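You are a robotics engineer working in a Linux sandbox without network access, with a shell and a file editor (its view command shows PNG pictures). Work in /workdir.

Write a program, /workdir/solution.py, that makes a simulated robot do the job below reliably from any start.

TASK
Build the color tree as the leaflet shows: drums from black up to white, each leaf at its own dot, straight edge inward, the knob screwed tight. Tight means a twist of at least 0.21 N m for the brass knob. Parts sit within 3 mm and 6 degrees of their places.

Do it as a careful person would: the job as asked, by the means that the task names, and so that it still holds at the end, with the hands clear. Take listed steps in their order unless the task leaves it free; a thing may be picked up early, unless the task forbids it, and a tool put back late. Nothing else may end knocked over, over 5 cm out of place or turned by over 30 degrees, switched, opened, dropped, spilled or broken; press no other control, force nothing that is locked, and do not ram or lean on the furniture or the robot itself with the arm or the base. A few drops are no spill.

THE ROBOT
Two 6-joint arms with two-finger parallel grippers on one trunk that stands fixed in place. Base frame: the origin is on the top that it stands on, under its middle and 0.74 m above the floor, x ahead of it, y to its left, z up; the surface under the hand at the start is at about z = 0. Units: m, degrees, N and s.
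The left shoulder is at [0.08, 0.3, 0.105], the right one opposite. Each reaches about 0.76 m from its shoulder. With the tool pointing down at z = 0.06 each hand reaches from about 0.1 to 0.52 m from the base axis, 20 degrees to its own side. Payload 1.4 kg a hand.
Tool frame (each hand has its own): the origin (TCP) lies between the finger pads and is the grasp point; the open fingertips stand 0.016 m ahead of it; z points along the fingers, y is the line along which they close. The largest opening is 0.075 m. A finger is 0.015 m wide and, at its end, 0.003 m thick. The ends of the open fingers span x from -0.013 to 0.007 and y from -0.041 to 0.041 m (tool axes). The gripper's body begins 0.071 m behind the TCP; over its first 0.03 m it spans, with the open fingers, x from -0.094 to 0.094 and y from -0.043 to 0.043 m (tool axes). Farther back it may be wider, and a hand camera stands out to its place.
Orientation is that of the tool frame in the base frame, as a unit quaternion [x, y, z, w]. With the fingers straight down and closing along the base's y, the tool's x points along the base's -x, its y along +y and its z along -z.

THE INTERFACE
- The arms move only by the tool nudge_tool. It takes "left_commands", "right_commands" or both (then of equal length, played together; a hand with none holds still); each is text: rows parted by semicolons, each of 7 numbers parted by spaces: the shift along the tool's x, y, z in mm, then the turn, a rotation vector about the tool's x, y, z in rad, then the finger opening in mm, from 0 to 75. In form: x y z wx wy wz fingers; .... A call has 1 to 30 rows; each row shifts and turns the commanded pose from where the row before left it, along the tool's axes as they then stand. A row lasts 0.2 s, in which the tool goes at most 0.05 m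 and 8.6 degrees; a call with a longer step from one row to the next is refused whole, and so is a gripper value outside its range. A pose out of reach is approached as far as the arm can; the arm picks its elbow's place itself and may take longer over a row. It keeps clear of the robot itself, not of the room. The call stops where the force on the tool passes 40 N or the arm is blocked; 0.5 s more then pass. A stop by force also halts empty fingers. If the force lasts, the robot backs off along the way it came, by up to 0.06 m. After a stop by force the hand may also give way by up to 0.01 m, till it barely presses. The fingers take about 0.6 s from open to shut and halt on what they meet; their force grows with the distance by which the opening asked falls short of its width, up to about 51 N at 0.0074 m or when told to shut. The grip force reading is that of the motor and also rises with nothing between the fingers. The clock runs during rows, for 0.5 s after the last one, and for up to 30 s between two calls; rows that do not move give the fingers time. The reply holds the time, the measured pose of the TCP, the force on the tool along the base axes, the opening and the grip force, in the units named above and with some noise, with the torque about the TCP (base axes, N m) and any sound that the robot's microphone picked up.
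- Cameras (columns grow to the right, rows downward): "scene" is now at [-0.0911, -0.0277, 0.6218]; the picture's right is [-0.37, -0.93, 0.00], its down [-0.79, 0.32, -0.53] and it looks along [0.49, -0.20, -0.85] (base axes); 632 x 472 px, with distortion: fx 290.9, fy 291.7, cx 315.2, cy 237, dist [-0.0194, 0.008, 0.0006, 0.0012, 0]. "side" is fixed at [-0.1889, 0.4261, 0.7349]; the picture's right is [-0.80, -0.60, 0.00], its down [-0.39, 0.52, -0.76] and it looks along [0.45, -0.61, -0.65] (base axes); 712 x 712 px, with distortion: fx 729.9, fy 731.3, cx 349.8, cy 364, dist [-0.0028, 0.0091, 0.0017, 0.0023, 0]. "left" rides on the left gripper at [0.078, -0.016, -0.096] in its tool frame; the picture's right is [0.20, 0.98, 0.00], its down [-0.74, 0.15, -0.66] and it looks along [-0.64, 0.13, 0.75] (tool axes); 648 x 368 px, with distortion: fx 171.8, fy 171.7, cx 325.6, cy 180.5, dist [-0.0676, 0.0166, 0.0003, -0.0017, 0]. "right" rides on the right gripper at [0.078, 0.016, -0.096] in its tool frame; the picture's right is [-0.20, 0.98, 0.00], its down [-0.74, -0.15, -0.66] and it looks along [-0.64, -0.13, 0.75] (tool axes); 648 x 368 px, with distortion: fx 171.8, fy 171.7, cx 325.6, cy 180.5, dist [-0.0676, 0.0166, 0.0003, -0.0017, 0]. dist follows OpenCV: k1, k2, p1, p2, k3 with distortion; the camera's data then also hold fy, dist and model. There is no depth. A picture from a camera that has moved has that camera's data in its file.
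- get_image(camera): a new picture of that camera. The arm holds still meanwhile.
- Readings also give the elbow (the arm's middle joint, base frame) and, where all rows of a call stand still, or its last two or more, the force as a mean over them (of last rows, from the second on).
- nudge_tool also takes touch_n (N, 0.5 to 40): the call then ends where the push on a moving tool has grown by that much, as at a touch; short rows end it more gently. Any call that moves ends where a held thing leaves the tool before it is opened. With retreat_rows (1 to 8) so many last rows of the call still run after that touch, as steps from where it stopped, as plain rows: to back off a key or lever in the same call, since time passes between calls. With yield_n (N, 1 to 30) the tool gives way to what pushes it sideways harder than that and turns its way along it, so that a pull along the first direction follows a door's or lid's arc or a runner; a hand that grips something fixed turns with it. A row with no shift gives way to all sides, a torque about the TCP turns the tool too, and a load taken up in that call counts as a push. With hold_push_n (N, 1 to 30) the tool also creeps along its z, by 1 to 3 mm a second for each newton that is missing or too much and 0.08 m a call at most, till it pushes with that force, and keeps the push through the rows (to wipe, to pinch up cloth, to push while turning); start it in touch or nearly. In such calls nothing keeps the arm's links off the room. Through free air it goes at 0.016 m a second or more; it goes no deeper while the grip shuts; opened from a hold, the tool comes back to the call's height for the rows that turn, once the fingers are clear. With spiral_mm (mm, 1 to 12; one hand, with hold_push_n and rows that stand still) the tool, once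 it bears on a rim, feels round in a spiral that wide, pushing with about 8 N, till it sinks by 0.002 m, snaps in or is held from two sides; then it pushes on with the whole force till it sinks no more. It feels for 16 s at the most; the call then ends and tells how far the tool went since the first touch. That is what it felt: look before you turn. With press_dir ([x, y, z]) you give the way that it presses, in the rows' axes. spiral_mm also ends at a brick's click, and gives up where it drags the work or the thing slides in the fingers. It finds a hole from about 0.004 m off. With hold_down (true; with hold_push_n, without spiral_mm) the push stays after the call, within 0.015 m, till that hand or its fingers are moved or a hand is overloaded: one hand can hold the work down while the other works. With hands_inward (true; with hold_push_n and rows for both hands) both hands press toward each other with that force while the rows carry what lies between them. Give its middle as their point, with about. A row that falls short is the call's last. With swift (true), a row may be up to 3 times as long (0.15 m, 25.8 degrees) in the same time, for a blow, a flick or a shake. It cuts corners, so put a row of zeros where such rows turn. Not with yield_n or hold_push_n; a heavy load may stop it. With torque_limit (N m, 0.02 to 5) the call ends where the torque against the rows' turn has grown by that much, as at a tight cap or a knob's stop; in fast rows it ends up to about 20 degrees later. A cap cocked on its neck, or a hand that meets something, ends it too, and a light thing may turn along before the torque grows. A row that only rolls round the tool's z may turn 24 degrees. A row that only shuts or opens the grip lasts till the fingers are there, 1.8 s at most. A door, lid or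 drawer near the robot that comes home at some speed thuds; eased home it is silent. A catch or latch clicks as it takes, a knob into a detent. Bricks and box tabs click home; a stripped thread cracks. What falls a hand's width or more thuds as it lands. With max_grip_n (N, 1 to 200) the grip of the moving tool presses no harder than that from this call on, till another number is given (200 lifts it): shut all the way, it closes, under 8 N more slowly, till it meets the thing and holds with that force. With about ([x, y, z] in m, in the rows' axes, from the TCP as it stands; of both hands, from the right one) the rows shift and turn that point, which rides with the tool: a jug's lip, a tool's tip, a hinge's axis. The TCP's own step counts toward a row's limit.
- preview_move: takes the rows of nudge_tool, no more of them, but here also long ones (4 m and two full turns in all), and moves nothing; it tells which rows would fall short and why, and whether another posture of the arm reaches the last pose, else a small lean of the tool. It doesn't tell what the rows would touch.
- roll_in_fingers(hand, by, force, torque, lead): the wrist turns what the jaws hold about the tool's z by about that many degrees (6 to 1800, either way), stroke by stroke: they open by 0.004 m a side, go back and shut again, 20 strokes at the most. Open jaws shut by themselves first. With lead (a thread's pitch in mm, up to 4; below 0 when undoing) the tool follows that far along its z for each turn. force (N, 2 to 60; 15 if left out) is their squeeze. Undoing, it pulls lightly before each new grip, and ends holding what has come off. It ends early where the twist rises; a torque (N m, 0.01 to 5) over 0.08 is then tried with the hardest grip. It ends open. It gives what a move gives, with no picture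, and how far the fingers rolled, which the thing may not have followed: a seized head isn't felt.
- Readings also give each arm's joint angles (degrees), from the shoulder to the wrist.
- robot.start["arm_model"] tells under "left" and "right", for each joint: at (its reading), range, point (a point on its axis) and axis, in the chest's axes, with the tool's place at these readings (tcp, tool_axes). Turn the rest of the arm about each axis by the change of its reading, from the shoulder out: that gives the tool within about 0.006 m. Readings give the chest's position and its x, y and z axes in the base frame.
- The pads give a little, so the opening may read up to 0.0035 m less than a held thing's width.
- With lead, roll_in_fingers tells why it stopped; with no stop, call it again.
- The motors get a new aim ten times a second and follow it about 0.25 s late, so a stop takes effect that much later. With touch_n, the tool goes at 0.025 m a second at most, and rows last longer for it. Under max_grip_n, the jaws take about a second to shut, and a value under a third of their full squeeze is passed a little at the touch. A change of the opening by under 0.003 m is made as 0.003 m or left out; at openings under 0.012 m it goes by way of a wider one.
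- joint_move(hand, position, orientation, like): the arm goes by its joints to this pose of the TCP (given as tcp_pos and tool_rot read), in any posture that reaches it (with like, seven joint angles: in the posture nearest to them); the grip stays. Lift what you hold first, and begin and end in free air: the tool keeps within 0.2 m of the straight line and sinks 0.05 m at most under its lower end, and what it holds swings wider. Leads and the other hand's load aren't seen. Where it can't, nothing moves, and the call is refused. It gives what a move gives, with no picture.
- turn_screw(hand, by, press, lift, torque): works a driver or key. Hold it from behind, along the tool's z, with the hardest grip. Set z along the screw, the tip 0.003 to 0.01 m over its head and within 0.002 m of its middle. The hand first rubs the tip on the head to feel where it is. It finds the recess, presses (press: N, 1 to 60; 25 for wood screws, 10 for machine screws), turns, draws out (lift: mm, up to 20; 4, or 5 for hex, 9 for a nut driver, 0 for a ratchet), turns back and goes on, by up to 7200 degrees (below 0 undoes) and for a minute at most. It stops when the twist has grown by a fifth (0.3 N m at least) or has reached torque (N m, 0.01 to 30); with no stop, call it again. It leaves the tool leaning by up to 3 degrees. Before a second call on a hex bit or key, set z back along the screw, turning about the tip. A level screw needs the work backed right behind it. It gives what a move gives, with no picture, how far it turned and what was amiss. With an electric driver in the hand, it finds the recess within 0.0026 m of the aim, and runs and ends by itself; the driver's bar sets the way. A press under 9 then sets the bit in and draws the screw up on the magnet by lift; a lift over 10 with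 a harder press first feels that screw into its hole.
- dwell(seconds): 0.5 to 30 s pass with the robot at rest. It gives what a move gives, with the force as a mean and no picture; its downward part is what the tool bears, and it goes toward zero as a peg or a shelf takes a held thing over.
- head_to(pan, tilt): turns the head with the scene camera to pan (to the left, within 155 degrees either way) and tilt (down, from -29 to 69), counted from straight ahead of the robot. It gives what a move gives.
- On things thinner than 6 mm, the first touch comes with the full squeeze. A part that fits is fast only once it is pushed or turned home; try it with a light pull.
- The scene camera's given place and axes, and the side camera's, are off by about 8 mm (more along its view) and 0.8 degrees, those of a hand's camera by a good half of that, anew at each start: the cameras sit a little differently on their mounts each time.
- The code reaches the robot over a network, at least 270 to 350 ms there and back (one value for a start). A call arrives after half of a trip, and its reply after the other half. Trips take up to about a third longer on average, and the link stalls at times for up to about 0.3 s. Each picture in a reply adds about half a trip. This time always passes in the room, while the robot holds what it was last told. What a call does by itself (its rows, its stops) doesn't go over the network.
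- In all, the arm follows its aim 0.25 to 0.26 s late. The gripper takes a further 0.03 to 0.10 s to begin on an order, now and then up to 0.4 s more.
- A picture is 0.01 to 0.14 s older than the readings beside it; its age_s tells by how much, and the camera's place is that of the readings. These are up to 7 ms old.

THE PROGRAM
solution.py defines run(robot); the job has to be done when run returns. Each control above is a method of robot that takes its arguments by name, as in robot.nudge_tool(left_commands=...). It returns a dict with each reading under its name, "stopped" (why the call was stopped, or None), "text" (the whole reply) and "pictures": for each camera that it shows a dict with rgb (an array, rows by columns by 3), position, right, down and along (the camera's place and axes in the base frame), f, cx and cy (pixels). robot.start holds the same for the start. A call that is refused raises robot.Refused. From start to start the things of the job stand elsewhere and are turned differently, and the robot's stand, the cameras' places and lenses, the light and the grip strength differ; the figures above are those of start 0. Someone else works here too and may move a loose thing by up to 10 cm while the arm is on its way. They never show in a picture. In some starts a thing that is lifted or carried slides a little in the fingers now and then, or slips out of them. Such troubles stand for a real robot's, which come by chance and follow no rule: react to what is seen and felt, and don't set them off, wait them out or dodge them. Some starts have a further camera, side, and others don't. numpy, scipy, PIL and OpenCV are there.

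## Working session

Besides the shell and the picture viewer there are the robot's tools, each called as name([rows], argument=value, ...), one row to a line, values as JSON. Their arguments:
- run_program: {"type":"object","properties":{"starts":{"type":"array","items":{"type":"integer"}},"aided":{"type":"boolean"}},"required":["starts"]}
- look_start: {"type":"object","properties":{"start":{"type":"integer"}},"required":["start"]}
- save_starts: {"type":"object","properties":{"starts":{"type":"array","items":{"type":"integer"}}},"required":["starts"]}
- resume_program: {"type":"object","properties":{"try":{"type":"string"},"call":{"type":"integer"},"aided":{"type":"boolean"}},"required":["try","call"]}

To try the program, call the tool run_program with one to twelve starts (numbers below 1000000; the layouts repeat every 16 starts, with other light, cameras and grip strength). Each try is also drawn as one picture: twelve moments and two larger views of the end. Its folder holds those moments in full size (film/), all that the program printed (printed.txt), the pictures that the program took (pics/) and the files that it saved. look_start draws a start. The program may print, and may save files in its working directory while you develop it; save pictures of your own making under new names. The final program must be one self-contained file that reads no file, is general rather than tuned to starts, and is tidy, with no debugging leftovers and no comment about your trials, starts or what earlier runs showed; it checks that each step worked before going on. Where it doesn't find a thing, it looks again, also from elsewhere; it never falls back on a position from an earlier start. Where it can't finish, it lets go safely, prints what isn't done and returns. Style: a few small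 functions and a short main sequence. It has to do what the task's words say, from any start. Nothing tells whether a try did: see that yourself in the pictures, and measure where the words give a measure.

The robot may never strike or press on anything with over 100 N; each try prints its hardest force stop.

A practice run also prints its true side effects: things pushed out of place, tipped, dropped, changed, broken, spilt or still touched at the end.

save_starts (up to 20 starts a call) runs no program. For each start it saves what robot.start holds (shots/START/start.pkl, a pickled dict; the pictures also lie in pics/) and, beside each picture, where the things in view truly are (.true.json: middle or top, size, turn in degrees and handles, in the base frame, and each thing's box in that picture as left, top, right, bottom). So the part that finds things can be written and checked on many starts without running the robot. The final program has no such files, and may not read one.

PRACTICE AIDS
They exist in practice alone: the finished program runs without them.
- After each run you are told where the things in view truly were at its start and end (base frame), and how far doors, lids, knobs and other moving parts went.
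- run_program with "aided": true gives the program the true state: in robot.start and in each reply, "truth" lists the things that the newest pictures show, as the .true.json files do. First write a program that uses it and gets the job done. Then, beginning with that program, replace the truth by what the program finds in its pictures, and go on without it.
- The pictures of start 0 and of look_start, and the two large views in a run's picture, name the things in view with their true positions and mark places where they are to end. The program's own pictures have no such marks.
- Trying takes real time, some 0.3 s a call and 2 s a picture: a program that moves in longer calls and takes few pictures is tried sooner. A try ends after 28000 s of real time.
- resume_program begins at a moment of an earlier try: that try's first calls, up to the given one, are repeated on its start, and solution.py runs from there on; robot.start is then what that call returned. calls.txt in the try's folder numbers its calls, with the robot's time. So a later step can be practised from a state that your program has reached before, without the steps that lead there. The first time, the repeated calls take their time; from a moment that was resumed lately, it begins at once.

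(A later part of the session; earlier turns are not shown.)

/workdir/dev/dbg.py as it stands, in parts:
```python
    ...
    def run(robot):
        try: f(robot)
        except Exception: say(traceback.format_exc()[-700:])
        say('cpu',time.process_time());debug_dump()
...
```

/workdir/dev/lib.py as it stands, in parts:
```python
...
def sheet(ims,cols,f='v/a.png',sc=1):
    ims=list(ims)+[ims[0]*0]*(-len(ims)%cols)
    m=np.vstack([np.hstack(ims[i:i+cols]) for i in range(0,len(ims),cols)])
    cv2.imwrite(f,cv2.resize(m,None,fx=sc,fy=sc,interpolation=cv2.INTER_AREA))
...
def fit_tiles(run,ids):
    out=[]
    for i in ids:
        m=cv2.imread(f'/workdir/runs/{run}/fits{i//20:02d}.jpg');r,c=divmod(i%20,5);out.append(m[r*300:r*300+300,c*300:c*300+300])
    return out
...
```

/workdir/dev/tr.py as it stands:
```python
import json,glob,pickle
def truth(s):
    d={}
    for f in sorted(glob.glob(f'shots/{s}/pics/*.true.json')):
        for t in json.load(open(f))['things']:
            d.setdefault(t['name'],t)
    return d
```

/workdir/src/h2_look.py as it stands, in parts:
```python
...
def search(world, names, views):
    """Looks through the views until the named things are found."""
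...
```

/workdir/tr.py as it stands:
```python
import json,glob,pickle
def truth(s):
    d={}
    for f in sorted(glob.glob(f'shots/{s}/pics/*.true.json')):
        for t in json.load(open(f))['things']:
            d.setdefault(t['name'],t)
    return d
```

run_program(starts=[1,2,3,4,5,6,7,8,10,14,15], aided=true)

```text
start 1: the program ran to its end; ended at 979 s after 372 calls; force stops 0; side effects: none; picture: runs/019_start1/film.png
truly, at the start (base frame, m): color tree foot middle [0.361, 0.021, 0.087], turned 168.0 degrees; black drum middle [0.231, -0.156, 0.016], turned 64.0 degrees; dark grey drum middle [0.227, 0.193, 0.014], turned -80.0 degrees; light grey drum middle [0.145, -0.219, 0.016], turned 146.0 degrees; white drum middle [0.188, 0.12, 0.015], turned -34.0 degrees; green hue leaf middle [0.386, 0.323, 0.075], turned 2.0 degrees; red hue leaf middle [0.387, 0.277, 0.076], turned 2.0 degrees; purple hue leaf middle [0.389, 0.231, 0.076], turned 2.0 degrees; yellow hue leaf middle [0.391, 0.185, 0.075], turned 2.0 degrees; blue hue leaf middle [0.472, -0.14, 0.076], turned -1.0 degrees; pink hue leaf middle [0.472, -0.186, 0.075], turned -1.0 degrees; orange hue leaf middle [0.471, -0.232, 0.075], turned -1.0 degrees; teal hue leaf middle [0.46, -0.283, 0.075], turned -1.0 degrees; top disc middle [0.256, 0.312, 0.007], turned 62.0 degrees; brass knob middle [0.313, -0.173, 0.009], turned -155.0 degrees; leaf holder middle [0.367, 0.253, 0.012], turned -88.0 degrees
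truly, at the end (base frame, m): color tree foot middle [0.338, 0.037, 0.087], turned -94.0 degrees; black drum middle [0.338, 0.037, 0.042], turned -172.0 degrees; dark grey drum middle [0.338, 0.037, 0.071], turned 11.0 degrees; light grey drum middle [0.338, 0.038, 0.101], turned -40.0 degrees; white drum middle [0.338, 0.037, 0.132], turned 36.0 degrees; green hue leaf middle [0.381, -0.012, 0.078], turned -49.0 degrees; red hue leaf middle [0.387, 0.277, 0.076], turned 2.0 degrees; purple hue leaf middle [0.343, 0.103, 0.078], turned 86.0 degrees; yellow hue leaf middle [0.333, -0.028, 0.078], turned -94.0 degrees; blue hue leaf middle [0.388, 0.08, 0.078], turned 41.0 degrees; pink hue leaf middle [0.472, -0.186, 0.075], turned -1.0 degrees; orange hue leaf middle [0.471, -0.232, 0.075], turned -1.0 degrees; teal hue leaf middle [0.394, 0.033, 0.078], turned -4.0 degrees; top disc middle [0.256, 0.312, 0.007], turned 62.0 degrees; brass knob middle [0.313, -0.173, 0.009], turned -155.0 degrees; leaf holder middle [0.45, -0.208, 0.012], turned -91.0 degrees
[119s c36] surveyed [ 9. 11.  6.  5. 10.  7.  9.  8. 10.  6.  8.  9.  8. 10.  8.]
[953s c355] TROUBLE the pink leaf is not where it was
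[958s c358] TROUBLE the pink leaf is not where it was
[963s c361] TROUBLE the pink leaf is not where it was
[968s c364] TROUBLE the pink leaf is not where it was
[973s c367] TROUBLE the pink leaf is not where it was
[978s c370] TROUBLE the pink leaf is not where it was
[978s c370] ne 1806, in run
    try: f(robot)
         ~^^^^^^^
  File "solution.py", line 1725, in run
    persist(world, leaf_step)
    ~~~~~~~^^^^^^^^^^^^^^^^^^
  File "solution.py", line 1689, in persist
    return step(world, *arguments)
  File "solution.py", line 1715, in leaf_step
    plant(world, hue, setter)
    ~~~~~^^^^^^^^^^^^^^^^^^^^
  File "solution.py", line 1574, in plant
    take_leaf(setter.other if fetching_lean(setter.other, hue) else setter, hue)
    ~~~~~~~~~^^^^^^^^^^^^^^^^^^^^^^^^^^^^^^^^^^^^^^^^^^^^^^^^^^^^^^^^^^^^^^^^^^^
  File "solution.py", line 1469, in take_leaf
    raise Trouble("the %s leaf is not where it was" % hue)
<run_path>.Trouble: the pink leaf is not where it was

[978s c370] cpu 50.072

start 2: the program ran to its end; ended at 1894 s after 715 calls; force stops 0; side effects: none; picture: runs/019_start2/film.png
truly, at the start (base frame, m): color tree foot middle [0.401, -0.156, 0.087], turned 179.0 degrees; black drum middle [0.2, -0.158, 0.016], turned -107.0 degrees; dark grey drum middle [0.168, 0.097, 0.014], turned 144.0 degrees; light grey drum middle [0.24, -0.275, 0.016], turned -3.0 degrees; white drum middle [0.2, -0.039, 0.015], turned -178.0 degrees; green hue leaf middle [0.401, 0.142, 0.075], turned 8.0 degrees; red hue leaf middle [0.408, 0.096, 0.076], turned 8.0 degrees; purple hue leaf middle [0.414, 0.051, 0.076], turned 8.0 degrees; yellow hue leaf middle [0.421, 0.005, 0.075], turned 8.0 degrees; blue hue leaf middle [0.378,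 -0.362, 0.076], turned -2.0 degrees; pink hue leaf middle [0.376, -0.408, 0.075], turned -2.0 degrees; orange hue leaf middle [0.374, -0.454, 0.075], turned -2.0 degrees; teal hue leaf middle [0.361, -0.499, 0.075], turned -2.0 degrees; top disc middle [0.177, 0.209, 0.007], turned 155.0 degrees; brass knob middle [0.219, -0.423, 0.009], turned -82.0 degrees; leaf holder middle [0.39, 0.071, 0.012], turned -82.0 degrees
truly, at the end (base frame, m): color tree foot middle [0.388, -0.167, 0.087], turned -142.0 degrees; black drum middle [0.388, -0.167, 0.041], turned -49.0 degrees; dark grey drum middle [0.388, -0.166, 0.071], turned 128.0 degrees; light grey drum middle [0.388, -0.166, 0.101], turned 79.0 degrees; white drum middle [0.388, -0.167, 0.131], turned -176.0 degrees; green hue leaf middle [0.38, -0.232, 0.078], turned -97.0 degrees; red hue leaf middle [0.347, -0.115, 0.078], turned 128.0 degrees; purple hue leaf middle [0.439, -0.126, 0.078], turned 38.0 degrees; yellow hue leaf middle [0.336, -0.207, 0.078], turned -142.0 degrees; blue hue leaf middle [0.453, -0.174, 0.078], turned -7.0 degrees; pink hue leaf middle [0.396, -0.101, 0.078], turned 83.0 degrees; orange hue leaf middle [0.322, -0.159, 0.078], turned 173.0 degrees; teal hue leaf middle [0.422, -0.21, 0.078], turned -52.0 degrees; top disc middle [0.387, -0.167, 0.153], turned 99.0 degrees; brass knob middle [0.388, -0.167, 0.169], turned 38.0 degrees
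[108s c34] surveyed [1. 2. 3. 1. 1. 1. 1. 1. 2. 3. 4. 2. 4. 1. 4.]
[1769s c670]   ! right [] stopped in row 9 (right hand): the held thing left the tool; the commanded pose is now the measured one
[1769s c670] TROUBLE the knob slipped out of the fingers
[1894s c710] Traceback (most recent call last):
  File "solution.py", line 1806, in run
    try: f(robot)
         ~^^^^^^^
  File "solution.py", line 1727, in run
    persist(world, screw_on, "knob")
    ~~~~~~~^^^^^^^^^^^^^^^^^^^^^^^^^
  File "solution.py", line 1688, in persist
    search(world, needs, views_nearest_first(world))
    ~~~~~~^^^^^^^^^^^^^^^^^^^^^^^^^^^^^^^^^^^^^^^^^^
  File "solution.py", line 1161, in search
    raise Defeat("cannot find the " + ", ".join(title(name) for name in missing(world)))
<run_path>.Defeat: cannot find the knob

[1894s c710] cpu 86.750

start 3: the program ran to its end; ended at 213 s after 97 calls; force stops 0; side effects: none; picture: runs/019_start3/film.png
truly, at the start (base frame, m): color tree foot middle [0.281, -0.037, 0.087], turned -70.0 degrees; black drum middle [0.018, -0.141, 0.016], turned 93.0 degrees; dark grey drum middle [0.017, 0.156, 0.014], turned 24.0 degrees; light grey drum middle [0.096, -0.165, 0.016], turned -121.0 degrees; white drum middle [0.101, 0.003, 0.015], turned 148.0 degrees; green hue leaf middle [0.335, 0.286, 0.075], turned 7.0 degrees; red hue leaf middle [0.34, 0.24, 0.076], turned 7.0 degrees; purple hue leaf middle [0.345, 0.2, 0.076], turned 7.0 degrees; yellow hue leaf middle [0.351, 0.155, 0.075], turned 7.0 degrees; blue hue leaf middle [0.346, -0.257, 0.076], turned 30.0 degrees; pink hue leaf middle [0.369, -0.297, 0.075], turned 30.0 degrees; orange hue leaf middle [0.391, -0.337, 0.075], turned 30.0 degrees;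 teal hue leaf middle [0.405, -0.382, 0.075], turned 30.0 degrees; top disc middle [0.215, 0.293, 0.007], turned -141.0 degrees; brass knob middle [0.152, -0.342, 0.009], turned -82.0 degrees; leaf holder middle [0.321, 0.22, 0.012], turned -83.0 degrees
truly, at the end (base frame, m): color tree foot middle [0.281, -0.037, 0.087], turned -70.0 degrees; black drum middle [0.018, -0.141, 0.016], turned 93.0 degrees; dark grey drum middle [0.017, 0.156, 0.014], turned 24.0 degrees; light grey drum middle [0.096, -0.165, 0.016], turned -121.0 degrees; white drum middle [0.101, 0.003, 0.015], turned 148.0 degrees; green hue leaf middle [0.335, 0.286, 0.075], turned 7.0 degrees; red hue leaf middle [0.34, 0.24, 0.076], turned 7.0 degrees; purple hue leaf middle [0.345, 0.2, 0.076], turned 7.0 degrees; yellow hue leaf middle [0.351, 0.155, 0.075], turned 7.0 degrees; blue hue leaf middle [0.346, -0.257, 0.076], turned 30.0 degrees; pink hue leaf middle [0.369, -0.297, 0.075], turned 30.0 degrees; orange hue leaf middle [0.391, -0.337, 0.075], turned 30.0 degrees; teal hue leaf middle [0.405, -0.382, 0.075], turned 30.0 degrees; top disc middle [0.215, 0.293, 0.007], turned -141.0 degrees; brass knob middle [0.152, -0.342, 0.009], turned -82.0 degrees; leaf holder middle [0.362, -0.328, 0.012], turned -60.0 degrees
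[88s c27] TROUBLE the foot is not where it was
[112s c39] surveyed [ 8.  9. 14.  6.  4.  9.  3.  9. 16. 18. 13. 10. 14. 16. 16.]
[136s c48] TROUBLE the left hand is held up
[151s c57] TROUBLE the left hand is held up
[166s c66] TROUBLE the left hand is held up
[180s c75] TROUBLE the left hand is held up
[195s c84] TROUBLE the left hand is held up
[209s c93] TROUBLE the left hand is held up
[213s c95] line 1806, in run
    try: f(robot)
         ~^^^^^^^
  File "solution.py", line 1723, in run
    persist(world, stack, drum)
    ~~~~~~~^^^^^^^^^^^^^^^^^^^^
  File "solution.py", line 1689, in persist
    return step(world, *arguments)
  File "solution.py", line 1367, in stack
    fetch_round(world, name)
    ~~~~~~~~~~~^^^^^^^^^^^^^
  File "solution.py", line 1314, in fetch_round
    take_round(arm, name, heading, lean)
    ~~~~~~~~~~^^^^^^^^^^^^^^^^^^^^^^^^^^
  File "solution.py", line 1270, in take_round
    arm.reach(grip())
    ~~~~~~~~~^^^^^^^^
  File "solution.py", line 880, in reach
    raise Trouble("the %s hand is held up" % self.side)
<run_path>.Trouble: the left hand is held up

[213s c95] cpu 18.515

start 4: the program ran to its end; ended at 203 s after 87 calls; force stops 0; side effects: none; picture: runs/019_start4/film.png
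truly, at the start (base frame, m): color tree foot middle [0.375, -0.037, 0.087], turned -177.0 degrees; black drum middle [0.198, -0.189, 0.016], turned -34.0 degrees; dark grey drum middle [0.266, 0.145, 0.014], turned -94.0 degrees; light grey drum middle [0.265, -0.23, 0.016], turned 171.0 degrees; white drum middle [0.189, 0.09, 0.015], turned 33.0 degrees; green hue leaf middle [0.48, 0.256, 0.075], turned -12.0 degrees; red hue leaf middle [0.471, 0.211, 0.076], turned -12.0 degrees; purple hue leaf middle [0.461, 0.166, 0.076], turned -12.0 degrees; yellow hue leaf middle [0.452, 0.121, 0.075], turned -12.0 degrees; blue hue leaf middle [0.457, -0.226, 0.076], turned -23.0 degrees; pink hue leaf middle [0.44, -0.269, 0.075], turned -23.0 degrees; orange hue leaf middle [0.422, -0.311, 0.075], turned -23.0 degrees; teal hue leaf middle [0.394, -0.349, 0.075], turned -23.0 degrees; top disc middle [0.255, 0.34, 0.007], turned -93.0 degrees; brass knob middle [0.203, -0.331, 0.009], turned -13.0 degrees; leaf holder middle [0.445, 0.192, 0.012], turned -102.0 degrees
truly, at the end (base frame, m): color tree foot middle [0.375, -0.037, 0.087], turned -177.0 degrees; black drum middle [0.14, -0.269, 0.016], turned -30.0 degrees; dark grey drum middle [0.266, 0.145, 0.014], turned -94.0 degrees; light grey drum middle [0.265, -0.23, 0.016], turned 171.0 degrees; white drum middle [0.189, 0.09, 0.015], turned 33.0 degrees; green hue leaf middle [0.48, 0.256, 0.075], turned -12.0 degrees; red hue leaf middle [0.471, 0.211, 0.076], turned -12.0 degrees; purple hue leaf middle [0.461, 0.166, 0.076], turned -12.0 degrees; yellow hue leaf middle [0.452, 0.121, 0.075], turned -12.0 degrees; blue hue leaf middle [0.457, -0.226, 0.076], turned -23.0 degrees; pink hue leaf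 middle [0.44, -0.269, 0.075], turned -23.0 degrees; orange hue leaf middle [0.422, -0.311, 0.075], turned -23.0 degrees; teal hue leaf middle [0.394, -0.349, 0.075], turned -23.0 degrees; top disc middle [0.255, 0.34, 0.007], turned -93.0 degrees; brass knob middle [0.203, -0.331, 0.009], turned -13.0 degrees; leaf holder middle [0.411, -0.281, 0.012], turned -113.0 degrees
[117s c36] surveyed [ 6.  4. 10.  7.  2.  8.  1.  4.  6. 10.  8.  4.  9.  6.  9.]
[124s c38] TROUBLE the black drum is not where it was
[139s c47] TROUBLE the left hand is held up
[154s c56] TROUBLE the left hand is held up
[169s c65] TROUBLE the left hand is held up
[184s c74] TROUBLE the left hand is held up
[199s c83] TROUBLE the left hand is held up
[202s c85] line 1806, in run
    try: f(robot)
         ~^^^^^^^
  File "solution.py", line 1723, in run
    persist(world, stack, drum)
    ~~~~~~~^^^^^^^^^^^^^^^^^^^^
  File "solution.py", line 1689, in persist
    return step(world, *arguments)
  File "solution.py", line 1367, in stack
    fetch_round(world, name)
    ~~~~~~~~~~~^^^^^^^^^^^^^
  File "solution.py", line 1314, in fetch_round
    take_round(arm, name, heading, lean)
    ~~~~~~~~~~^^^^^^^^^^^^^^^^^^^^^^^^^^
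  File "solution.py", line 1270, in take_round
    arm.reach(grip())
    ~~~~~~~~~^^^^^^^^
  File "solution.py", line 880, in reach
    raise Trouble("the %s hand is held up" % self.side)
<run_path>.Trouble: the left hand is held up

[202s c85] cpu 17.738

start 5: the program ran to its end; ended at 89 s after 32 calls; force stops 0; side effects: none; picture: runs/019_start5/film.png
truly, at the start (base frame, m): color tree foot middle [0.412, -0.213, 0.087], turned 6.0 degrees; black drum middle [0.252, -0.422, 0.016], turned 137.0 degrees; dark grey drum middle [0.101, -0.044, 0.014], turned 120.0 degrees; light grey drum middle [0.185, -0.45, 0.016], turned 172.0 degrees; white drum middle [0.227, -0.179, 0.015], turned 14.0 degrees; green hue leaf middle [0.448, 0.109, 0.075], turned -11.0 degrees; red hue leaf middle [0.438, 0.064, 0.076], turned -11.0 degrees; purple hue leaf middle [0.43, 0.018, 0.076], turned -11.0 degrees; yellow hue leaf middle [0.421, -0.027, 0.075], turned -11.0 degrees; blue hue leaf middle [0.398, -0.393, 0.076], turned -7.0 degrees; pink hue leaf middle [0.394, -0.433, 0.075], turned -7.0 degrees; orange hue leaf middle [0.389, -0.479, 0.075], turned -7.0 degrees; teal hue leaf middle [0.373, -0.523, 0.075], turned -7.0 degrees; top disc middle [0.122, -0.181, 0.007], turned -138.0 degrees; brass knob middle [0.116, -0.474, 0.009], turned -137.0 degrees; leaf holder middle [0.413, 0.045, 0.012], turned -101.0 degrees
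truly, at the end (base frame, m): color tree foot middle [0.412, -0.213, 0.087], turned 6.0 degrees; black drum middle [0.252, -0.422, 0.016], turned 137.0 degrees; dark grey drum middle [0.101, -0.044, 0.014], turned 120.0 degrees; light grey drum middle [0.185, -0.45, 0.016], turned 172.0 degrees; white drum middle [0.227, -0.179, 0.015], turned 14.0 degrees; green hue leaf middle [0.448, 0.109, 0.075], turned -11.0 degrees; red hue leaf middle [0.438, 0.064, 0.076], turned -11.0 degrees; purple hue leaf middle [0.43, 0.018, 0.076], turned -11.0 degrees; yellow hue leaf middle [0.421, -0.027, 0.075], turned -11.0 degrees; blue hue leaf middle [0.398, -0.393, 0.076], turned -7.0 degrees; pink hue leaf middle [0.394, -0.433, 0.075], turned -7.0 degrees; orange hue leaf middle [0.389, -0.479, 0.075], turned -7.0 degrees; teal hue leaf middle [0.373, -0.523, 0.075], turned -7.0 degrees; top disc middle [0.122, -0.181, 0.007], turned -138.0 degrees; brass knob middle [0.116, -0.474, 0.009], turned -137.0 degrees; leaf holder middle [0.413, 0.045, 0.012], turned -101.0 degrees
[38s c10] TROUBLE the foot is not where it was
[59s c17] TROUBLE the foot is not where it was
[86s c26] TROUBLE the foot is not where it was
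[86s c28]          ~~~~~~~~~~~^^^^^^^^^^^^^^^^^^^^^^^^^^^^^^^^^^^^^^^^^^^^^^^^^^^^^^^^^^^^^^^^^^^^^^^^^^^^^^^^^^^^^^^^^
  File "solution.py", line 867, in finish
    done = self.play(np.vstack([path, path[-1] + SETTLE]) if settle else path)
  File "solution.py", line 856, in play
    self.hear(self.world.robot.nudge_tool(**{self.side + "_commands": rows}, **options))
              ~~~~~~~~~~~~~~~~~~~~~~~~~~~^^^^^^^^^^^^^^^^^^^^^^^^^^^^^^^^^^^^^^^^^^^^^^
           ~~~~~~~~~~~~^^
Refused: row 1 steps farther than a row can; nothing moved

[86s c28] cpu 16.639

start 6: the program ran to its end; ended at 1330 s after 530 calls; force stops 0; side effects: none; picture: runs/019_start6/film.png
truly, at the start (base frame, m): color tree foot middle [0.414, -0.006, 0.087], turned 179.0 degrees; black drum middle [0.168, -0.127, 0.016], turned 113.0 degrees; dark grey drum middle [0.254, 0.148, 0.014], turned -54.0 degrees; light grey drum middle [0.194, -0.25, 0.016], turned -49.0 degrees; white drum middle [0.173, 0.108, 0.015], turned -77.0 degrees; green hue leaf middle [0.453, 0.345, 0.075], turned -15.0 degrees; red hue leaf middle [0.441, 0.301, 0.076], turned -15.0 degrees; purple hue leaf middle [0.429, 0.256, 0.076], turned -15.0 degrees; yellow hue leaf middle [0.418, 0.212, 0.075], turned -15.0 degrees; blue hue leaf middle [0.311, -0.211, 0.076], turned 8.0 degrees; pink hue leaf middle [0.318, -0.256, 0.075], turned 8.0 degrees; orange hue leaf middle [0.324, -0.298, 0.075], turned 8.0 degrees; teal hue leaf middle [0.32, -0.348, 0.075], turned 8.0 degrees; top disc middle [0.294, 0.379, 0.007], turned 65.0 degrees; brass knob middle [0.141, -0.324, 0.009], turned 60.0 degrees; leaf holder middle [0.3, -0.282, 0.012], turned -82.0 degrees
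truly, at the end (base frame, m): color tree foot middle [0.397, -0.011, 0.087], turned -102.0 degrees; black drum middle [0.397, -0.011, 0.042], turned -143.0 degrees; dark grey drum middle [0.397, -0.011, 0.071], turned 52.0 degrees; light grey drum middle [0.397, -0.011, 0.101], turned 46.0 degrees; white drum middle [0.397, -0.011, 0.132], turned -32.0 degrees; green hue leaf middle [0.434, -0.066, 0.078], turned -57.0 degrees; red hue leaf middle [0.333, 0.004, 0.078], turned 169.0 degrees; purple hue leaf middle [0.411, 0.053, 0.078], turned 78.0 degrees; yellow hue leaf middle [0.384, -0.076, 0.078], turned -102.0 degrees; blue hue leaf middle [0.453, 0.025, 0.078], turned 33.0 degrees; pink hue leaf middle [0.361, 0.044, 0.078], turned 123.0 degrees; orange hue leaf middle [0.342, -0.047, 0.078], turned -147.0 degrees; teal hue leaf middle [0.452, -0.023, 0.078], turned -12.0 degrees; top disc middle [0.397, -0.011, 0.153], turned 3.0 degrees; brass knob middle [0.141, -0.324, 0.009], turned 60.0 degrees; leaflet middle [0.632, 0.01, 0.133], turned -89.0 degrees
[154s c49] surveyed [2. 1. 3. 3. 1. 3. 1. 1. 3. 1. 3. 1. 2. 2. 3.]
[347s c131] TROUBLE the green leaf is not where it was
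[356s c136] TROUBLE the green leaf is not where it was
[364s c141] TROUBLE the green leaf is not where it was
[1090s c424] TROUBLE the pink leaf is not where it was
[1329s c525] aside knob -0.372 right -10 -69.638
[1329s c525] TROUBLE no arm reaches the knob
[1329s c525] aside knob -0.372 right -10 -69.638
[1329s c525] TROUBLE no arm reaches the knob
[1329s c525] aside knob -0.372 right -10 -69.638
[1329s c525] TROUBLE no arm reaches the knob
[1329s c525] aside knob -0.372 right -10 -69.638
[1329s c525] TROUBLE no arm reaches the knob
[1329s c525] aside knob -0.372 right -10 -69.638
[1329s c525] TROUBLE no arm reaches the knob
[1329s c525] aside knob -0.372 right -10 -69.638
[1329s c525] TROUBLE no arm reaches the knob
[1329s c525] Traceback (most recent call last):
  File "solution.py", line 1806, in run
    try: f(robot)
         ~^^^^^^^
  File "solution.py", line 1727, in run
    persist(world, screw_on, "knob")
    ~~~~~~~^^^^^^^^^^^^^^^^^^^^^^^^^
  File "solution.py", line 1689, in persist
    return step(world, *arguments)
  File "solution.py", line 1384, in screw_on
    fetch_round(world, name)
    ~~~~~~~~~~~^^^^^^^^^^^^^
  File "solution.py", line 1309, in fetch_round
    raise Trouble("no arm reaches the " + title(name))
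<run_path>.Trouble: no arm reaches the knob

[1329s c525] cpu 69.041

start 7: the program ran to its end; ended at 1285 s after 497 calls; force stops 0; side effects: none; picture: runs/019_start7/film.png
truly, at the start (base frame, m): color tree foot middle [0.294, -0.16, 0.087], turned -176.0 degrees; black drum middle [0.294, -0.411, 0.016], turned 91.0 degrees; dark grey drum middle [0.255, 0.068, 0.014], turned 175.0 degrees; light grey drum middle [0.282, -0.307, 0.016], turned -97.0 degrees; white drum middle [0.184, -0.009, 0.015], turned 32.0 degrees; green hue leaf middle [0.415, 0.155, 0.075], turned 16.0 degrees; red hue leaf middle [0.427, 0.111, 0.076], turned 16.0 degrees; purple hue leaf middle [0.44, 0.067, 0.076], turned 16.0 degrees; yellow hue leaf middle [0.453, 0.023, 0.075], turned 16.0 degrees; blue hue leaf middle [0.423, -0.348, 0.076], turned 14.0 degrees; pink hue leaf middle [0.434, -0.392, 0.075], turned 14.0 degrees; orange hue leaf middle [0.445, -0.437, 0.075], turned 14.0 degrees; teal hue leaf middle [0.446, -0.484, 0.075], turned 14.0 degrees; top disc middle [0.223, 0.202, 0.007], turned -86.0 degrees; brass knob middle [0.14, -0.479, 0.009], turned -39.0 degrees; leaf holder middle [0.413, 0.083, 0.012], turned -74.0 degrees
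truly, at the end (base frame, m): color tree foot middle [0.288, -0.159, 0.087], turned -160.0 degrees; black drum middle [0.288, -0.16, 0.042], turned 135.0 degrees; dark grey drum middle [0.288, -0.159, 0.071], turned 178.0 degrees; light grey drum middle [0.289, -0.159, 0.101], turned -119.0 degrees; white drum middle [0.288, -0.159, 0.132], turned 12.0 degrees; green hue leaf middle [0.261, -0.219, 0.078], turned -115.0 degrees; red hue leaf middle [0.268, -0.096, 0.078], turned 110.0 degrees; purple hue leaf middle [0.35, -0.136, 0.078], turned 20.0 degrees; yellow hue leaf middle [0.226, -0.182, 0.078], turned -160.0 degrees; blue hue leaf middle [0.348, -0.187, 0.078], turned -25.0 degrees; pink hue leaf middle [0.434, -0.392, 0.075], turned 14.0 degrees; orange hue leaf middle [0.228, -0.131, 0.078], turned 155.0 degrees; teal hue leaf middle [0.307, -0.212, 0.078], turned -70.0 degrees; top disc middle [0.223, 0.202, 0.007], turned -86.0 degrees; brass knob middle [0.14, -0.479, 0.009], turned -39.0 degrees; leaf holder middle [0.419, -0.42, 0.012], turned -76.0 degrees
[88s c24] TROUBLE the foot is not where it was
[131s c39] surveyed [ 7.  5. 12. 11.  3. 11.  2.  6.  7. 14. 10.  6. 11.  6. 13.]
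[140s c42] TROUBLE the black drum is not where it was
[1253s c474] TROUBLE the pink leaf is not where it was
[1259s c478] TROUBLE the pink leaf is not where it was
[1265s c482] TROUBLE the pink leaf is not where it was
[1272s c486] TROUBLE the pink leaf is not where it was
[1278s c490] TROUBLE the pink leaf is not where it was
[1284s c494] TROUBLE the pink leaf is not where it was
[1284s c494] ne 1806, in run
    try: f(robot)
         ~^^^^^^^
  File "solution.py", line 1725, in run
    persist(world, leaf_step)
    ~~~~~~~^^^^^^^^^^^^^^^^^^
  File "solution.py", line 1689, in persist
    return step(world, *arguments)
  File "solution.py", line 1715, in leaf_step
    plant(world, hue, setter)
    ~~~~~^^^^^^^^^^^^^^^^^^^^
  File "solution.py", line 1574, in plant
    take_leaf(setter.other if fetching_lean(setter.other, hue) else setter, hue)
    ~~~~~~~~~^^^^^^^^^^^^^^^^^^^^^^^^^^^^^^^^^^^^^^^^^^^^^^^^^^^^^^^^^^^^^^^^^^^
  File "solution.py", line 1469, in take_leaf
    raise Trouble("the %s leaf is not where it was" % hue)
<run_path>.Trouble: the pink leaf is not where it was

[1284s c494] cpu 65.746

start 8: the program ran to its end; ended at 636 s after 248 calls; force stops 0; side effects: none; picture: runs/019_start8/film.png
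truly, at the start (base frame, m): color tree foot middle [0.253, -0.093, 0.087], turned 5.0 degrees; black drum middle [0.226, -0.294, 0.016], turned -97.0 degrees; dark grey drum middle [0.134, 0.123, 0.014], turned -153.0 degrees; light grey drum middle [0.197, -0.416, 0.016], turned 57.0 degrees; white drum middle [0.175, 0.056, 0.015], turned -156.0 degrees; green hue leaf middle [0.496, 0.23, 0.075], turned -19.0 degrees; red hue leaf middle [0.481, 0.186, 0.076], turned -19.0 degrees; purple hue leaf middle [0.466, 0.143, 0.076], turned -19.0 degrees; yellow hue leaf middle [0.452, 0.099, 0.075], turned -19.0 degrees; blue hue leaf middle [0.447, -0.296, 0.076], turned -18.0 degrees; pink hue leaf middle [0.433, -0.34, 0.075], turned -18.0 degrees; orange hue leaf middle [0.419, -0.384, 0.075], turned -18.0 degrees; teal hue leaf middle [0.395, -0.424, 0.075], turned -18.0 degrees; top disc middle [0.188, 0.318, 0.007], turned -63.0 degrees; brass knob middle [0.229, -0.48, 0.009], turned 23.0 degrees; leaf holder middle [0.454, 0.171, 0.012], turned -109.0 degrees
truly, at the end (base frame, m): color tree foot middle [0.255, -0.105, 0.087], turned -147.0 degrees; black drum middle [0.255, -0.105, 0.042], turned 98.0 degrees; dark grey drum middle [0.255, -0.105, 0.071], turned 97.0 degrees; light grey drum middle [0.255, -0.105, 0.101], turned 22.0 degrees; white drum middle [0.255, -0.105, 0.132], turned 28.0 degrees; green hue leaf middle [0.496, 0.23, 0.075], turned -19.0 degrees; red hue leaf middle [0.481, 0.186, 0.076], turned -19.0 degrees; purple hue leaf middle [0.466, 0.143, 0.076], turned -19.0 degrees; yellow hue leaf middle [0.452, 0.099, 0.075], turned -19.0 degrees; blue hue leaf middle [0.232, 0.32, 0.013], turned 151.0 degrees; pink hue leaf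 middle [0.433, -0.34, 0.075], turned -18.0 degrees; orange hue leaf middle [0.419, -0.384, 0.075], turned -18.0 degrees; teal hue leaf middle [0.285, -0.152, 0.078], turned -57.0 degrees; top disc middle [0.186, 0.316, 0.007], turned -62.0 degrees; brass knob middle [0.229, -0.48, 0.009], turned 23.0 degrees; leaf holder middle [0.454, 0.171, 0.012], turned -109.0 degrees
[116s c34] surveyed [4. 2. 7. 5. 4. 6. 4. 4. 5. 5. 5. 3. 5. 4. 6.]
[526s c205] TROUBLE the blue leaf missed its slot
[610s c230]   ! left ['heard: thud'] None
[610s c231] TROUBLE the green leaf is not where it was
[615s c234] TROUBLE the green leaf is not where it was
[620s c237] TROUBLE the green leaf is not where it was
[625s c240] TROUBLE the green leaf is not where it was
[630s c243] TROUBLE the green leaf is not where it was
[635s c246] TROUBLE the green leaf is not where it was
[635s c246] e 1806, in run
    try: f(robot)
         ~^^^^^^^
  File "solution.py", line 1725, in run
    persist(world, leaf_step)
    ~~~~~~~^^^^^^^^^^^^^^^^^^
  File "solution.py", line 1689, in persist
    return step(world, *arguments)
  File "solution.py", line 1715, in leaf_step
    plant(world, hue, setter)
    ~~~~~^^^^^^^^^^^^^^^^^^^^
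  File "solution.py", line 1574, in plant
    take_leaf(setter.other if fetching_lean(setter.other, hue) else setter, hue)
    ~~~~~~~~~^^^^^^^^^^^^^^^^^^^^^^^^^^^^^^^^^^^^^^^^^^^^^^^^^^^^^^^^^^^^^^^^^^^
  File "solution.py", line 1469, in take_leaf
    raise Trouble("the %s leaf is not where it was" % hue)
<run_path>.Trouble: the green leaf is not where it was

[635s c246] cpu 39.469

start 10: the program ran to its end; ended at 1508 s after 620 calls; force stops 0; side effects: none; picture: runs/019_start10/film.png
truly, at the start (base frame, m): color tree foot middle [0.24, -0.192, 0.087], turned -89.0 degrees; black drum middle [0.187, -0.469, 0.016], turned 73.0 degrees; dark grey drum middle [0.182, 0.069, 0.014], turned -104.0 degrees; light grey drum middle [0.255, -0.528, 0.016], turned -169.0 degrees; white drum middle [0.104, -0.016, 0.015], turned 113.0 degrees; green hue leaf middle [0.333, 0.138, 0.075], turned -11.0 degrees; red hue leaf middle [0.324, 0.093, 0.076], turned -11.0 degrees; purple hue leaf middle [0.315, 0.048, 0.076], turned -11.0 degrees; yellow hue leaf middle [0.306, 0.003, 0.075], turned -11.0 degrees; blue hue leaf middle [0.404, -0.348, 0.076], turned 1.0 degrees; pink hue leaf middle [0.405, -0.394, 0.075], turned 1.0 degrees; orange hue leaf middle [0.405, -0.44, 0.075], turned 1.0 degrees; teal hue leaf middle [0.396, -0.487, 0.075], turned 1.0 degrees; top disc middle [0.107, 0.163, 0.007], turned -59.0 degrees; brass knob middle [0.386, -0.561, 0.009], turned -95.0 degrees; leaf holder middle [0.299, 0.075, 0.012], turned -101.0 degrees
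truly, at the end (base frame, m): color tree foot middle [0.236, -0.193, 0.087], turned -154.0 degrees; black drum middle [0.237, -0.193, 0.042], turned 121.0 degrees; dark grey drum middle [0.236, -0.193, 0.071], turned -149.0 degrees; light grey drum middle [0.237, -0.193, 0.101], turned -155.0 degrees; white drum middle [0.236, -0.193, 0.132], turned -84.0 degrees; green hue leaf middle [0.214, -0.255, 0.078], turned -109.0 degrees; red hue leaf middle [0.208, -0.134, 0.078], turned 116.0 degrees; purple hue leaf middle [0.296, -0.164, 0.078], turned 26.0 degrees; yellow hue leaf middle [0.177, -0.222, 0.078], turned -154.0 degrees; blue hue leaf middle [0.298, -0.215, 0.078], turned -19.0 degrees; pink hue leaf middle [0.258, -0.131, 0.078], turned 71.0 degrees; orange hue leaf middle [0.174, -0.172, 0.078], turned 161.0 degrees; teal hue leaf middle [0.26, -0.243, 0.078], turned -64.0 degrees; top disc middle [0.107, 0.163, 0.007], turned -59.0 degrees; brass knob middle [0.386, -0.561, 0.009], turned -95.0 degrees; leaf holder middle [0.299, 0.075, 0.012], turned -101.0 degrees
[88s c24] TROUBLE the foot is not where it was
[129s c39] surveyed [4. 2. 7. 5. 1. 6. 1. 3. 4. 4. 3. 3. 3. 3. 4.]
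[193s c66] TROUBLE the right hand is held up
[632s c243] TROUBLE the green leaf is not where it was
[641s c248] TROUBLE the green leaf is not where it was
  return _methods._mean(a, axis=axis, dtype=dtype,
  ret = um.true_divide(
[1050s c411] TROUBLE the pink leaf is not where it was
[1434s c571] TROUBLE the right hand is held up
[1448s c580] TROUBLE the right hand is held up
[1462s c589] TROUBLE the right hand is held up
[1476s c598] TROUBLE the right hand is held up
[1490s c607] TROUBLE the right hand is held up
[1504s c616] TROUBLE the right hand is held up
[1508s c618] 1806, in run
    try: f(robot)
         ~^^^^^^^
  File "solution.py", line 1726, in run
    persist(world, stack, "disc")
    ~~~~~~~^^^^^^^^^^^^^^^^^^^^^^
  File "solution.py", line 1689, in persist
    return step(world, *arguments)
  File "solution.py", line 1367, in stack
    fetch_round(world, name)
    ~~~~~~~~~~~^^^^^^^^^^^^^
  File "solution.py", line 1314, in fetch_round
    take_round(arm, name, heading, lean)
    ~~~~~~~~~~^^^^^^^^^^^^^^^^^^^^^^^^^^
  File "solution.py", line 1270, in take_round
    arm.reach(grip())
    ~~~~~~~~~^^^^^^^^
  File "solution.py", line 880, in reach
    raise Trouble("the %s hand is held up" % self.side)
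<run_path>.Trouble: the right hand is held up

[1508s c618] cpu 75.706

start 14: the program ran to its end; ended at 1980 s after 740 calls; force stops 0; side effects: none; picture: runs/019_start14/film.png
truly, at the start (base frame, m): color tree foot middle [0.304, 0.154, 0.087], turned 89.0 degrees; black drum middle [0.246, -0.038, 0.016], turned -165.0 degrees; dark grey drum middle [0.167, 0.356, 0.014], turned 23.0 degrees; light grey drum middle [0.192, -0.183, 0.016], turned 11.0 degrees; white drum middle [0.24, 0.376, 0.015], turned -30.0 degrees; green hue leaf middle [0.403, 0.454, 0.075], turned 6.0 degrees; red hue leaf middle [0.408, 0.408, 0.076], turned 6.0 degrees; purple hue leaf middle [0.413, 0.362, 0.076], turned 6.0 degrees; yellow hue leaf middle [0.418, 0.317, 0.075], turned 6.0 degrees; blue hue leaf middle [0.385, -0.048, 0.076], turned -13.0 degrees; pink hue leaf middle [0.375, -0.093, 0.075], turned -13.0 degrees; orange hue leaf middle [0.365, -0.138, 0.075], turned -13.0 degrees; teal hue leaf middle [0.344, -0.18, 0.075], turned -13.0 degrees; top disc middle [-0.004, 0.461, 0.007], turned 28.0 degrees; brass knob middle [0.213, -0.25, 0.009], turned -15.0 degrees; leaf holder middle [0.39, 0.383, 0.012], turned -84.0 degrees
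truly, at the end (base frame, m): color tree foot middle [0.282, 0.162, 0.087], turned -23.0 degrees; black drum middle [0.283, 0.162, 0.041], turned 113.0 degrees; dark grey drum middle [0.282, 0.161, 0.071], turned 100.0 degrees; light grey drum middle [0.282, 0.161, 0.101], turned -58.0 degrees; white drum middle [0.283, 0.161, 0.131], turned 144.0 degrees; green hue leaf middle [0.344, 0.186, 0.078], turned 22.0 degrees; red hue leaf middle [0.256, 0.101, 0.078], turned -113.0 degrees; purple hue leaf middle [0.222, 0.187, 0.078], turned 157.0 degrees; yellow hue leaf middle [0.343, 0.136, 0.078], turned -23.0 degrees; blue hue leaf middle [0.258, 0.223, 0.078], turned 112.0 degrees; pink hue leaf middle [0.221, 0.137, 0.078], turned -158.0 degrees; orange hue leaf middle [0.307, 0.1, 0.078], turned -68.0 degrees; teal hue leaf middle [0.304, 0.213, 0.078], turned 67.0 degrees; top disc middle [0.282, 0.161, 0.153], turned -159.0 degrees; brass knob middle [0.282, 0.162, 0.169], turned 58.0 degrees; leaf holder middle [0.349, -0.111, 0.012], turned -103.0 degrees
[141s c45] surveyed [2. 3. 1. 1. 3. 4. 4. 3. 2. 1. 1. 2. 1. 2. 1.]
[193s c66] aside dark grey 0.402 left -15 106.725
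[1864s c693]   ! left [] stopped in row 13 (left hand): the held thing left the tool; the commanded pose is now the measured one
[1864s c693] TROUBLE the knob slipped out of the fingers
[1979s c732] Traceback (most recent call last):
  File "solution.py", line 1806, in run
    try: f(robot)
         ~^^^^^^^
  File "solution.py", line 1727, in run
    persist(world, screw_on, "knob")
    ~~~~~~~^^^^^^^^^^^^^^^^^^^^^^^^^
  File "solution.py", line 1688, in persist
    search(world, needs, views_nearest_first(world))
    ~~~~~~^^^^^^^^^^^^^^^^^^^^^^^^^^^^^^^^^^^^^^^^^^
  File "solution.py", line 1161, in search
    raise Defeat("cannot find the " + ", ".join(title(name) for name in missing(world)))
<run_path>.Defeat: cannot find the knob

[1979s c732] cpu 91.291

start 15: the program ran to its end; ended at 1078 s after 419 calls; force stops 0; side effects: none; picture: runs/019_start15/film.png
truly, at the start (base frame, m): color tree foot middle [0.249, -0.181, 0.087], turned -3.0 degrees; black drum middle [-0.049, -0.25, 0.016], turned -38.0 degrees; dark grey drum middle [0.113, 0.046, 0.014], turned -34.0 degrees; light grey drum middle [0.057, -0.464, 0.016], turned 16.0 degrees; white drum middle [0.039, -0.141, 0.015], turned 88.0 degrees; green hue leaf middle [0.336, 0.112, 0.075], turned -3.0 degrees; red hue leaf middle [0.333, 0.067, 0.076], turned -3.0 degrees; purple hue leaf middle [0.331, 0.021, 0.076], turned -3.0 degrees; yellow hue leaf middle [0.33, -0.025, 0.075], turned -3.0 degrees; blue hue leaf middle [0.296, -0.36, 0.076], turned -15.0 degrees; pink hue leaf middle [0.283, -0.405, 0.075], turned -15.0 degrees; orange hue leaf middle [0.271, -0.449, 0.075], turned -15.0 degrees; teal hue leaf middle [0.249, -0.491, 0.075], turned -15.0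 degrees; top disc middle [0.073, 0.154, 0.007], turned -32.0 degrees; brass knob middle [-0.014, -0.423, 0.009], turned -84.0 degrees; leaf holder middle [0.257, -0.421, 0.012], turned -105.0 degrees
truly, at the end (base frame, m): color tree foot middle [0.25, -0.191, 0.087], turned -63.0 degrees; black drum middle [0.249, -0.191, 0.042], turned 49.0 degrees; dark grey drum middle [0.25, -0.191, 0.071], turned -54.0 degrees; light grey drum middle [0.25, -0.191, 0.101], turned 128.0 degrees; white drum middle [0.25, -0.19, 0.132], turned 0.0 degrees; green hue leaf middle [0.313, -0.211, 0.078], turned -18.0 degrees; red hue leaf middle [0.333, 0.066, 0.076], turned -3.0 degrees; purple hue leaf middle [0.22, -0.132, 0.078], turned 117.0 degrees; yellow hue leaf middle [0.28, -0.249, 0.078], turned -63.0 degrees; blue hue leaf middle [0.27, -0.128, 0.078], turned 72.0 degrees; pink hue leaf middle [0.283, -0.405, 0.075], turned -15.0 degrees; orange hue leaf middle [0.271, -0.449, 0.075], turned -15.0 degrees; teal hue leaf middle [0.3, -0.166, 0.078], turned 27.0 degrees; top disc middle [0.073, 0.154, 0.007], turned -32.0 degrees; brass knob middle [-0.014, -0.423, 0.009], turned -84.0 degrees; leaf holder middle [0.257, -0.421, 0.012], turned -105.0 degrees
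[167s c52] surveyed [  8.  37. 441. 334.  79. 229. 146.  42.  37. 168. 126.  40. 140.  38. 153.]
[567s c215] TROUBLE no clear way for the left arm
[567s c215] TROUBLE no clear way for the left arm
[1046s c394] TROUBLE the pink leaf is not where it was
[1053s c398] TROUBLE the pink leaf is not where it was
[1059s c402] TROUBLE the pink leaf is not where it was
[1065s c406] TROUBLE the pink leaf is not where it was
[1071s c410] TROUBLE the pink leaf is not where it was
[1077s c414] TROUBLE the pink leaf is not where it was
[1077s c414] ne 1806, in run
    try: f(robot)
         ~^^^^^^^
  File "solution.py", line 1725, in run
    persist(world, leaf_step)
    ~~~~~~~^^^^^^^^^^^^^^^^^^
  File "solution.py", line 1689, in persist
    return step(world, *arguments)
  File "solution.py", line 1715, in leaf_step
    plant(world, hue, setter)
    ~~~~~^^^^^^^^^^^^^^^^^^^^
  File "solution.py", line 1574, in plant
    take_leaf(setter.other if fetching_lean(setter.other, hue) else setter, hue)
    ~~~~~~~~~^^^^^^^^^^^^^^^^^^^^^^^^^^^^^^^^^^^^^^^^^^^^^^^^^^^^^^^^^^^^^^^^^^^
  File "solution.py", line 1469, in take_leaf
    raise Trouble("the %s leaf is not where it was" % hue)
<run_path>.Trouble: the pink leaf is not where it was

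[1077s c414] cpu 70.670
```

```bash
cd /workdir
cat > dev/t31.py <<'E'
from lib import *
import re
ims=[]
for spec in sys.argv[2:]:
    run,pat,*k=spec.split(':');L=[l for l in open(f'runs/{run}/log.txt') if '#' in l and re.search(pat,l)]
    L=[L[int(i)] for i in k[0].split(',')] if k else L
    for l in L: print(run[-2:],l.strip()[:170])
    ims+=fit_tiles(run,[int(re.search(r'#(\d+)',l)[1]) for l in L])
sheet(ims,int(sys.argv[1]),sc=.85)
E
python3 dev/t31.py 4 "019_start1:pink.*BAD:0,-1" "019_start7:pink.*BAD:0,-1" "019_start15:pink.*BAD:0,-1" "019_start6:green.*BAD:0,1" "019_start8:green.*BAD:-1,-2" "019_start10:green.*BAD:0,1"
```

```text
t1 [953s c355]   fit #234 119 r pink 0.21/73 BAD inn [-0.6  0.3 -0.3 -0.6 -0.1 -0.1]  vs truth [ 4.2 -4.5  0.6] [-0.7 -0.1 -0.1] tilt 1
t1 [978s c370]   fit #249 129 r pink 0.22/73 BAD inn [-0.7 -0.  -0.2 -0.5 -0.1 -0.1]  vs truth [ 5.1 -5.3  0.8] [-0.5 -0.1 -0.2] tilt 1
t7 [1253s c474]   fit #318 158 r pink 0.21/73 BAD inn [-0.6 -0.8 -0.4  1.5 -0.2 -0.6]  vs truth [7.7 5.2 0.6] [ 1.4 -0.2  1.1] tilt 1
t7 [1284s c494]   fit #333 168 r pink 0.23/73 BAD inn [-0.6 -0.2 -0.3  1.6 -0.2 -0.6]  vs truth [7.7 6.2 0.7] [ 1.6 -0.2  1.4] tilt 1
15 [1046s c394]   fit #241 128 r pink 0.20/73 BAD inn [-0.3 -0.2 -0.1 -0.3 -0.1  0.1]  vs truth [-20.   -2.8   0.8] [-0.3 -0.1 -1.7] tilt 1
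15 [1077s c414]   fit #256 138 r pink 0.20/73 BAD inn [-0.3 -0.4 -0.  -0.  -0.1  0.1]  vs truth [-18.9  -2.9   0.9] [-0.  -0.1 -1.9] tilt 1
t6 [347s c131]   fit #75 49 l green 0.25/75 BAD inn [-0.4  0.4 -0.5  0.3 -0.   0.1]  vs truth [-4.8  2.   0.6] [ 0.3 -0.   0.7] tilt 1
t6 [356s c136]   fit #80 52 l green 0.25/75 BAD inn [-1.   0.  -0.5 -0.   0.   0.1]  vs truth [-6.   2.1  0.5] [ 0.4 -0.   0.6] tilt 1
t8 [635s c246]   fit #152 87 l green 0.22/54 BAD inn [-0.9  0.2 -0.1 -0.8 -0.1  0.6]  vs truth [-1.8 11.   0.9] [-0.8 -0.1  1.3] tilt 1
t8 [630s c243]   fit #149 85 l green 0.23/50 BAD inn [-0.9  0.1 -0.1 -1.1 -0.1  0.6]  vs truth [-1.9 11.1  0.9] [-1.1 -0.1  1.2] tilt 1
10 [632s c243]   fit #141 81 l green 0.25/75 BAD inn [-0.8  0.8 -0.5  0.4 -0.3  0.1]  vs truth [-3.2  6.1  0.4] [ 0.7 -0.3  0.3] tilt 1
10 [641s c248]   fit #144 83 l green 0.20/75 BAD inn [-0.8 -0.4 -0.1  0.   0.   0.2]  vs truth [-3.7  5.7  0.8] [ 0.3 -0.   0.5] tilt 1
```

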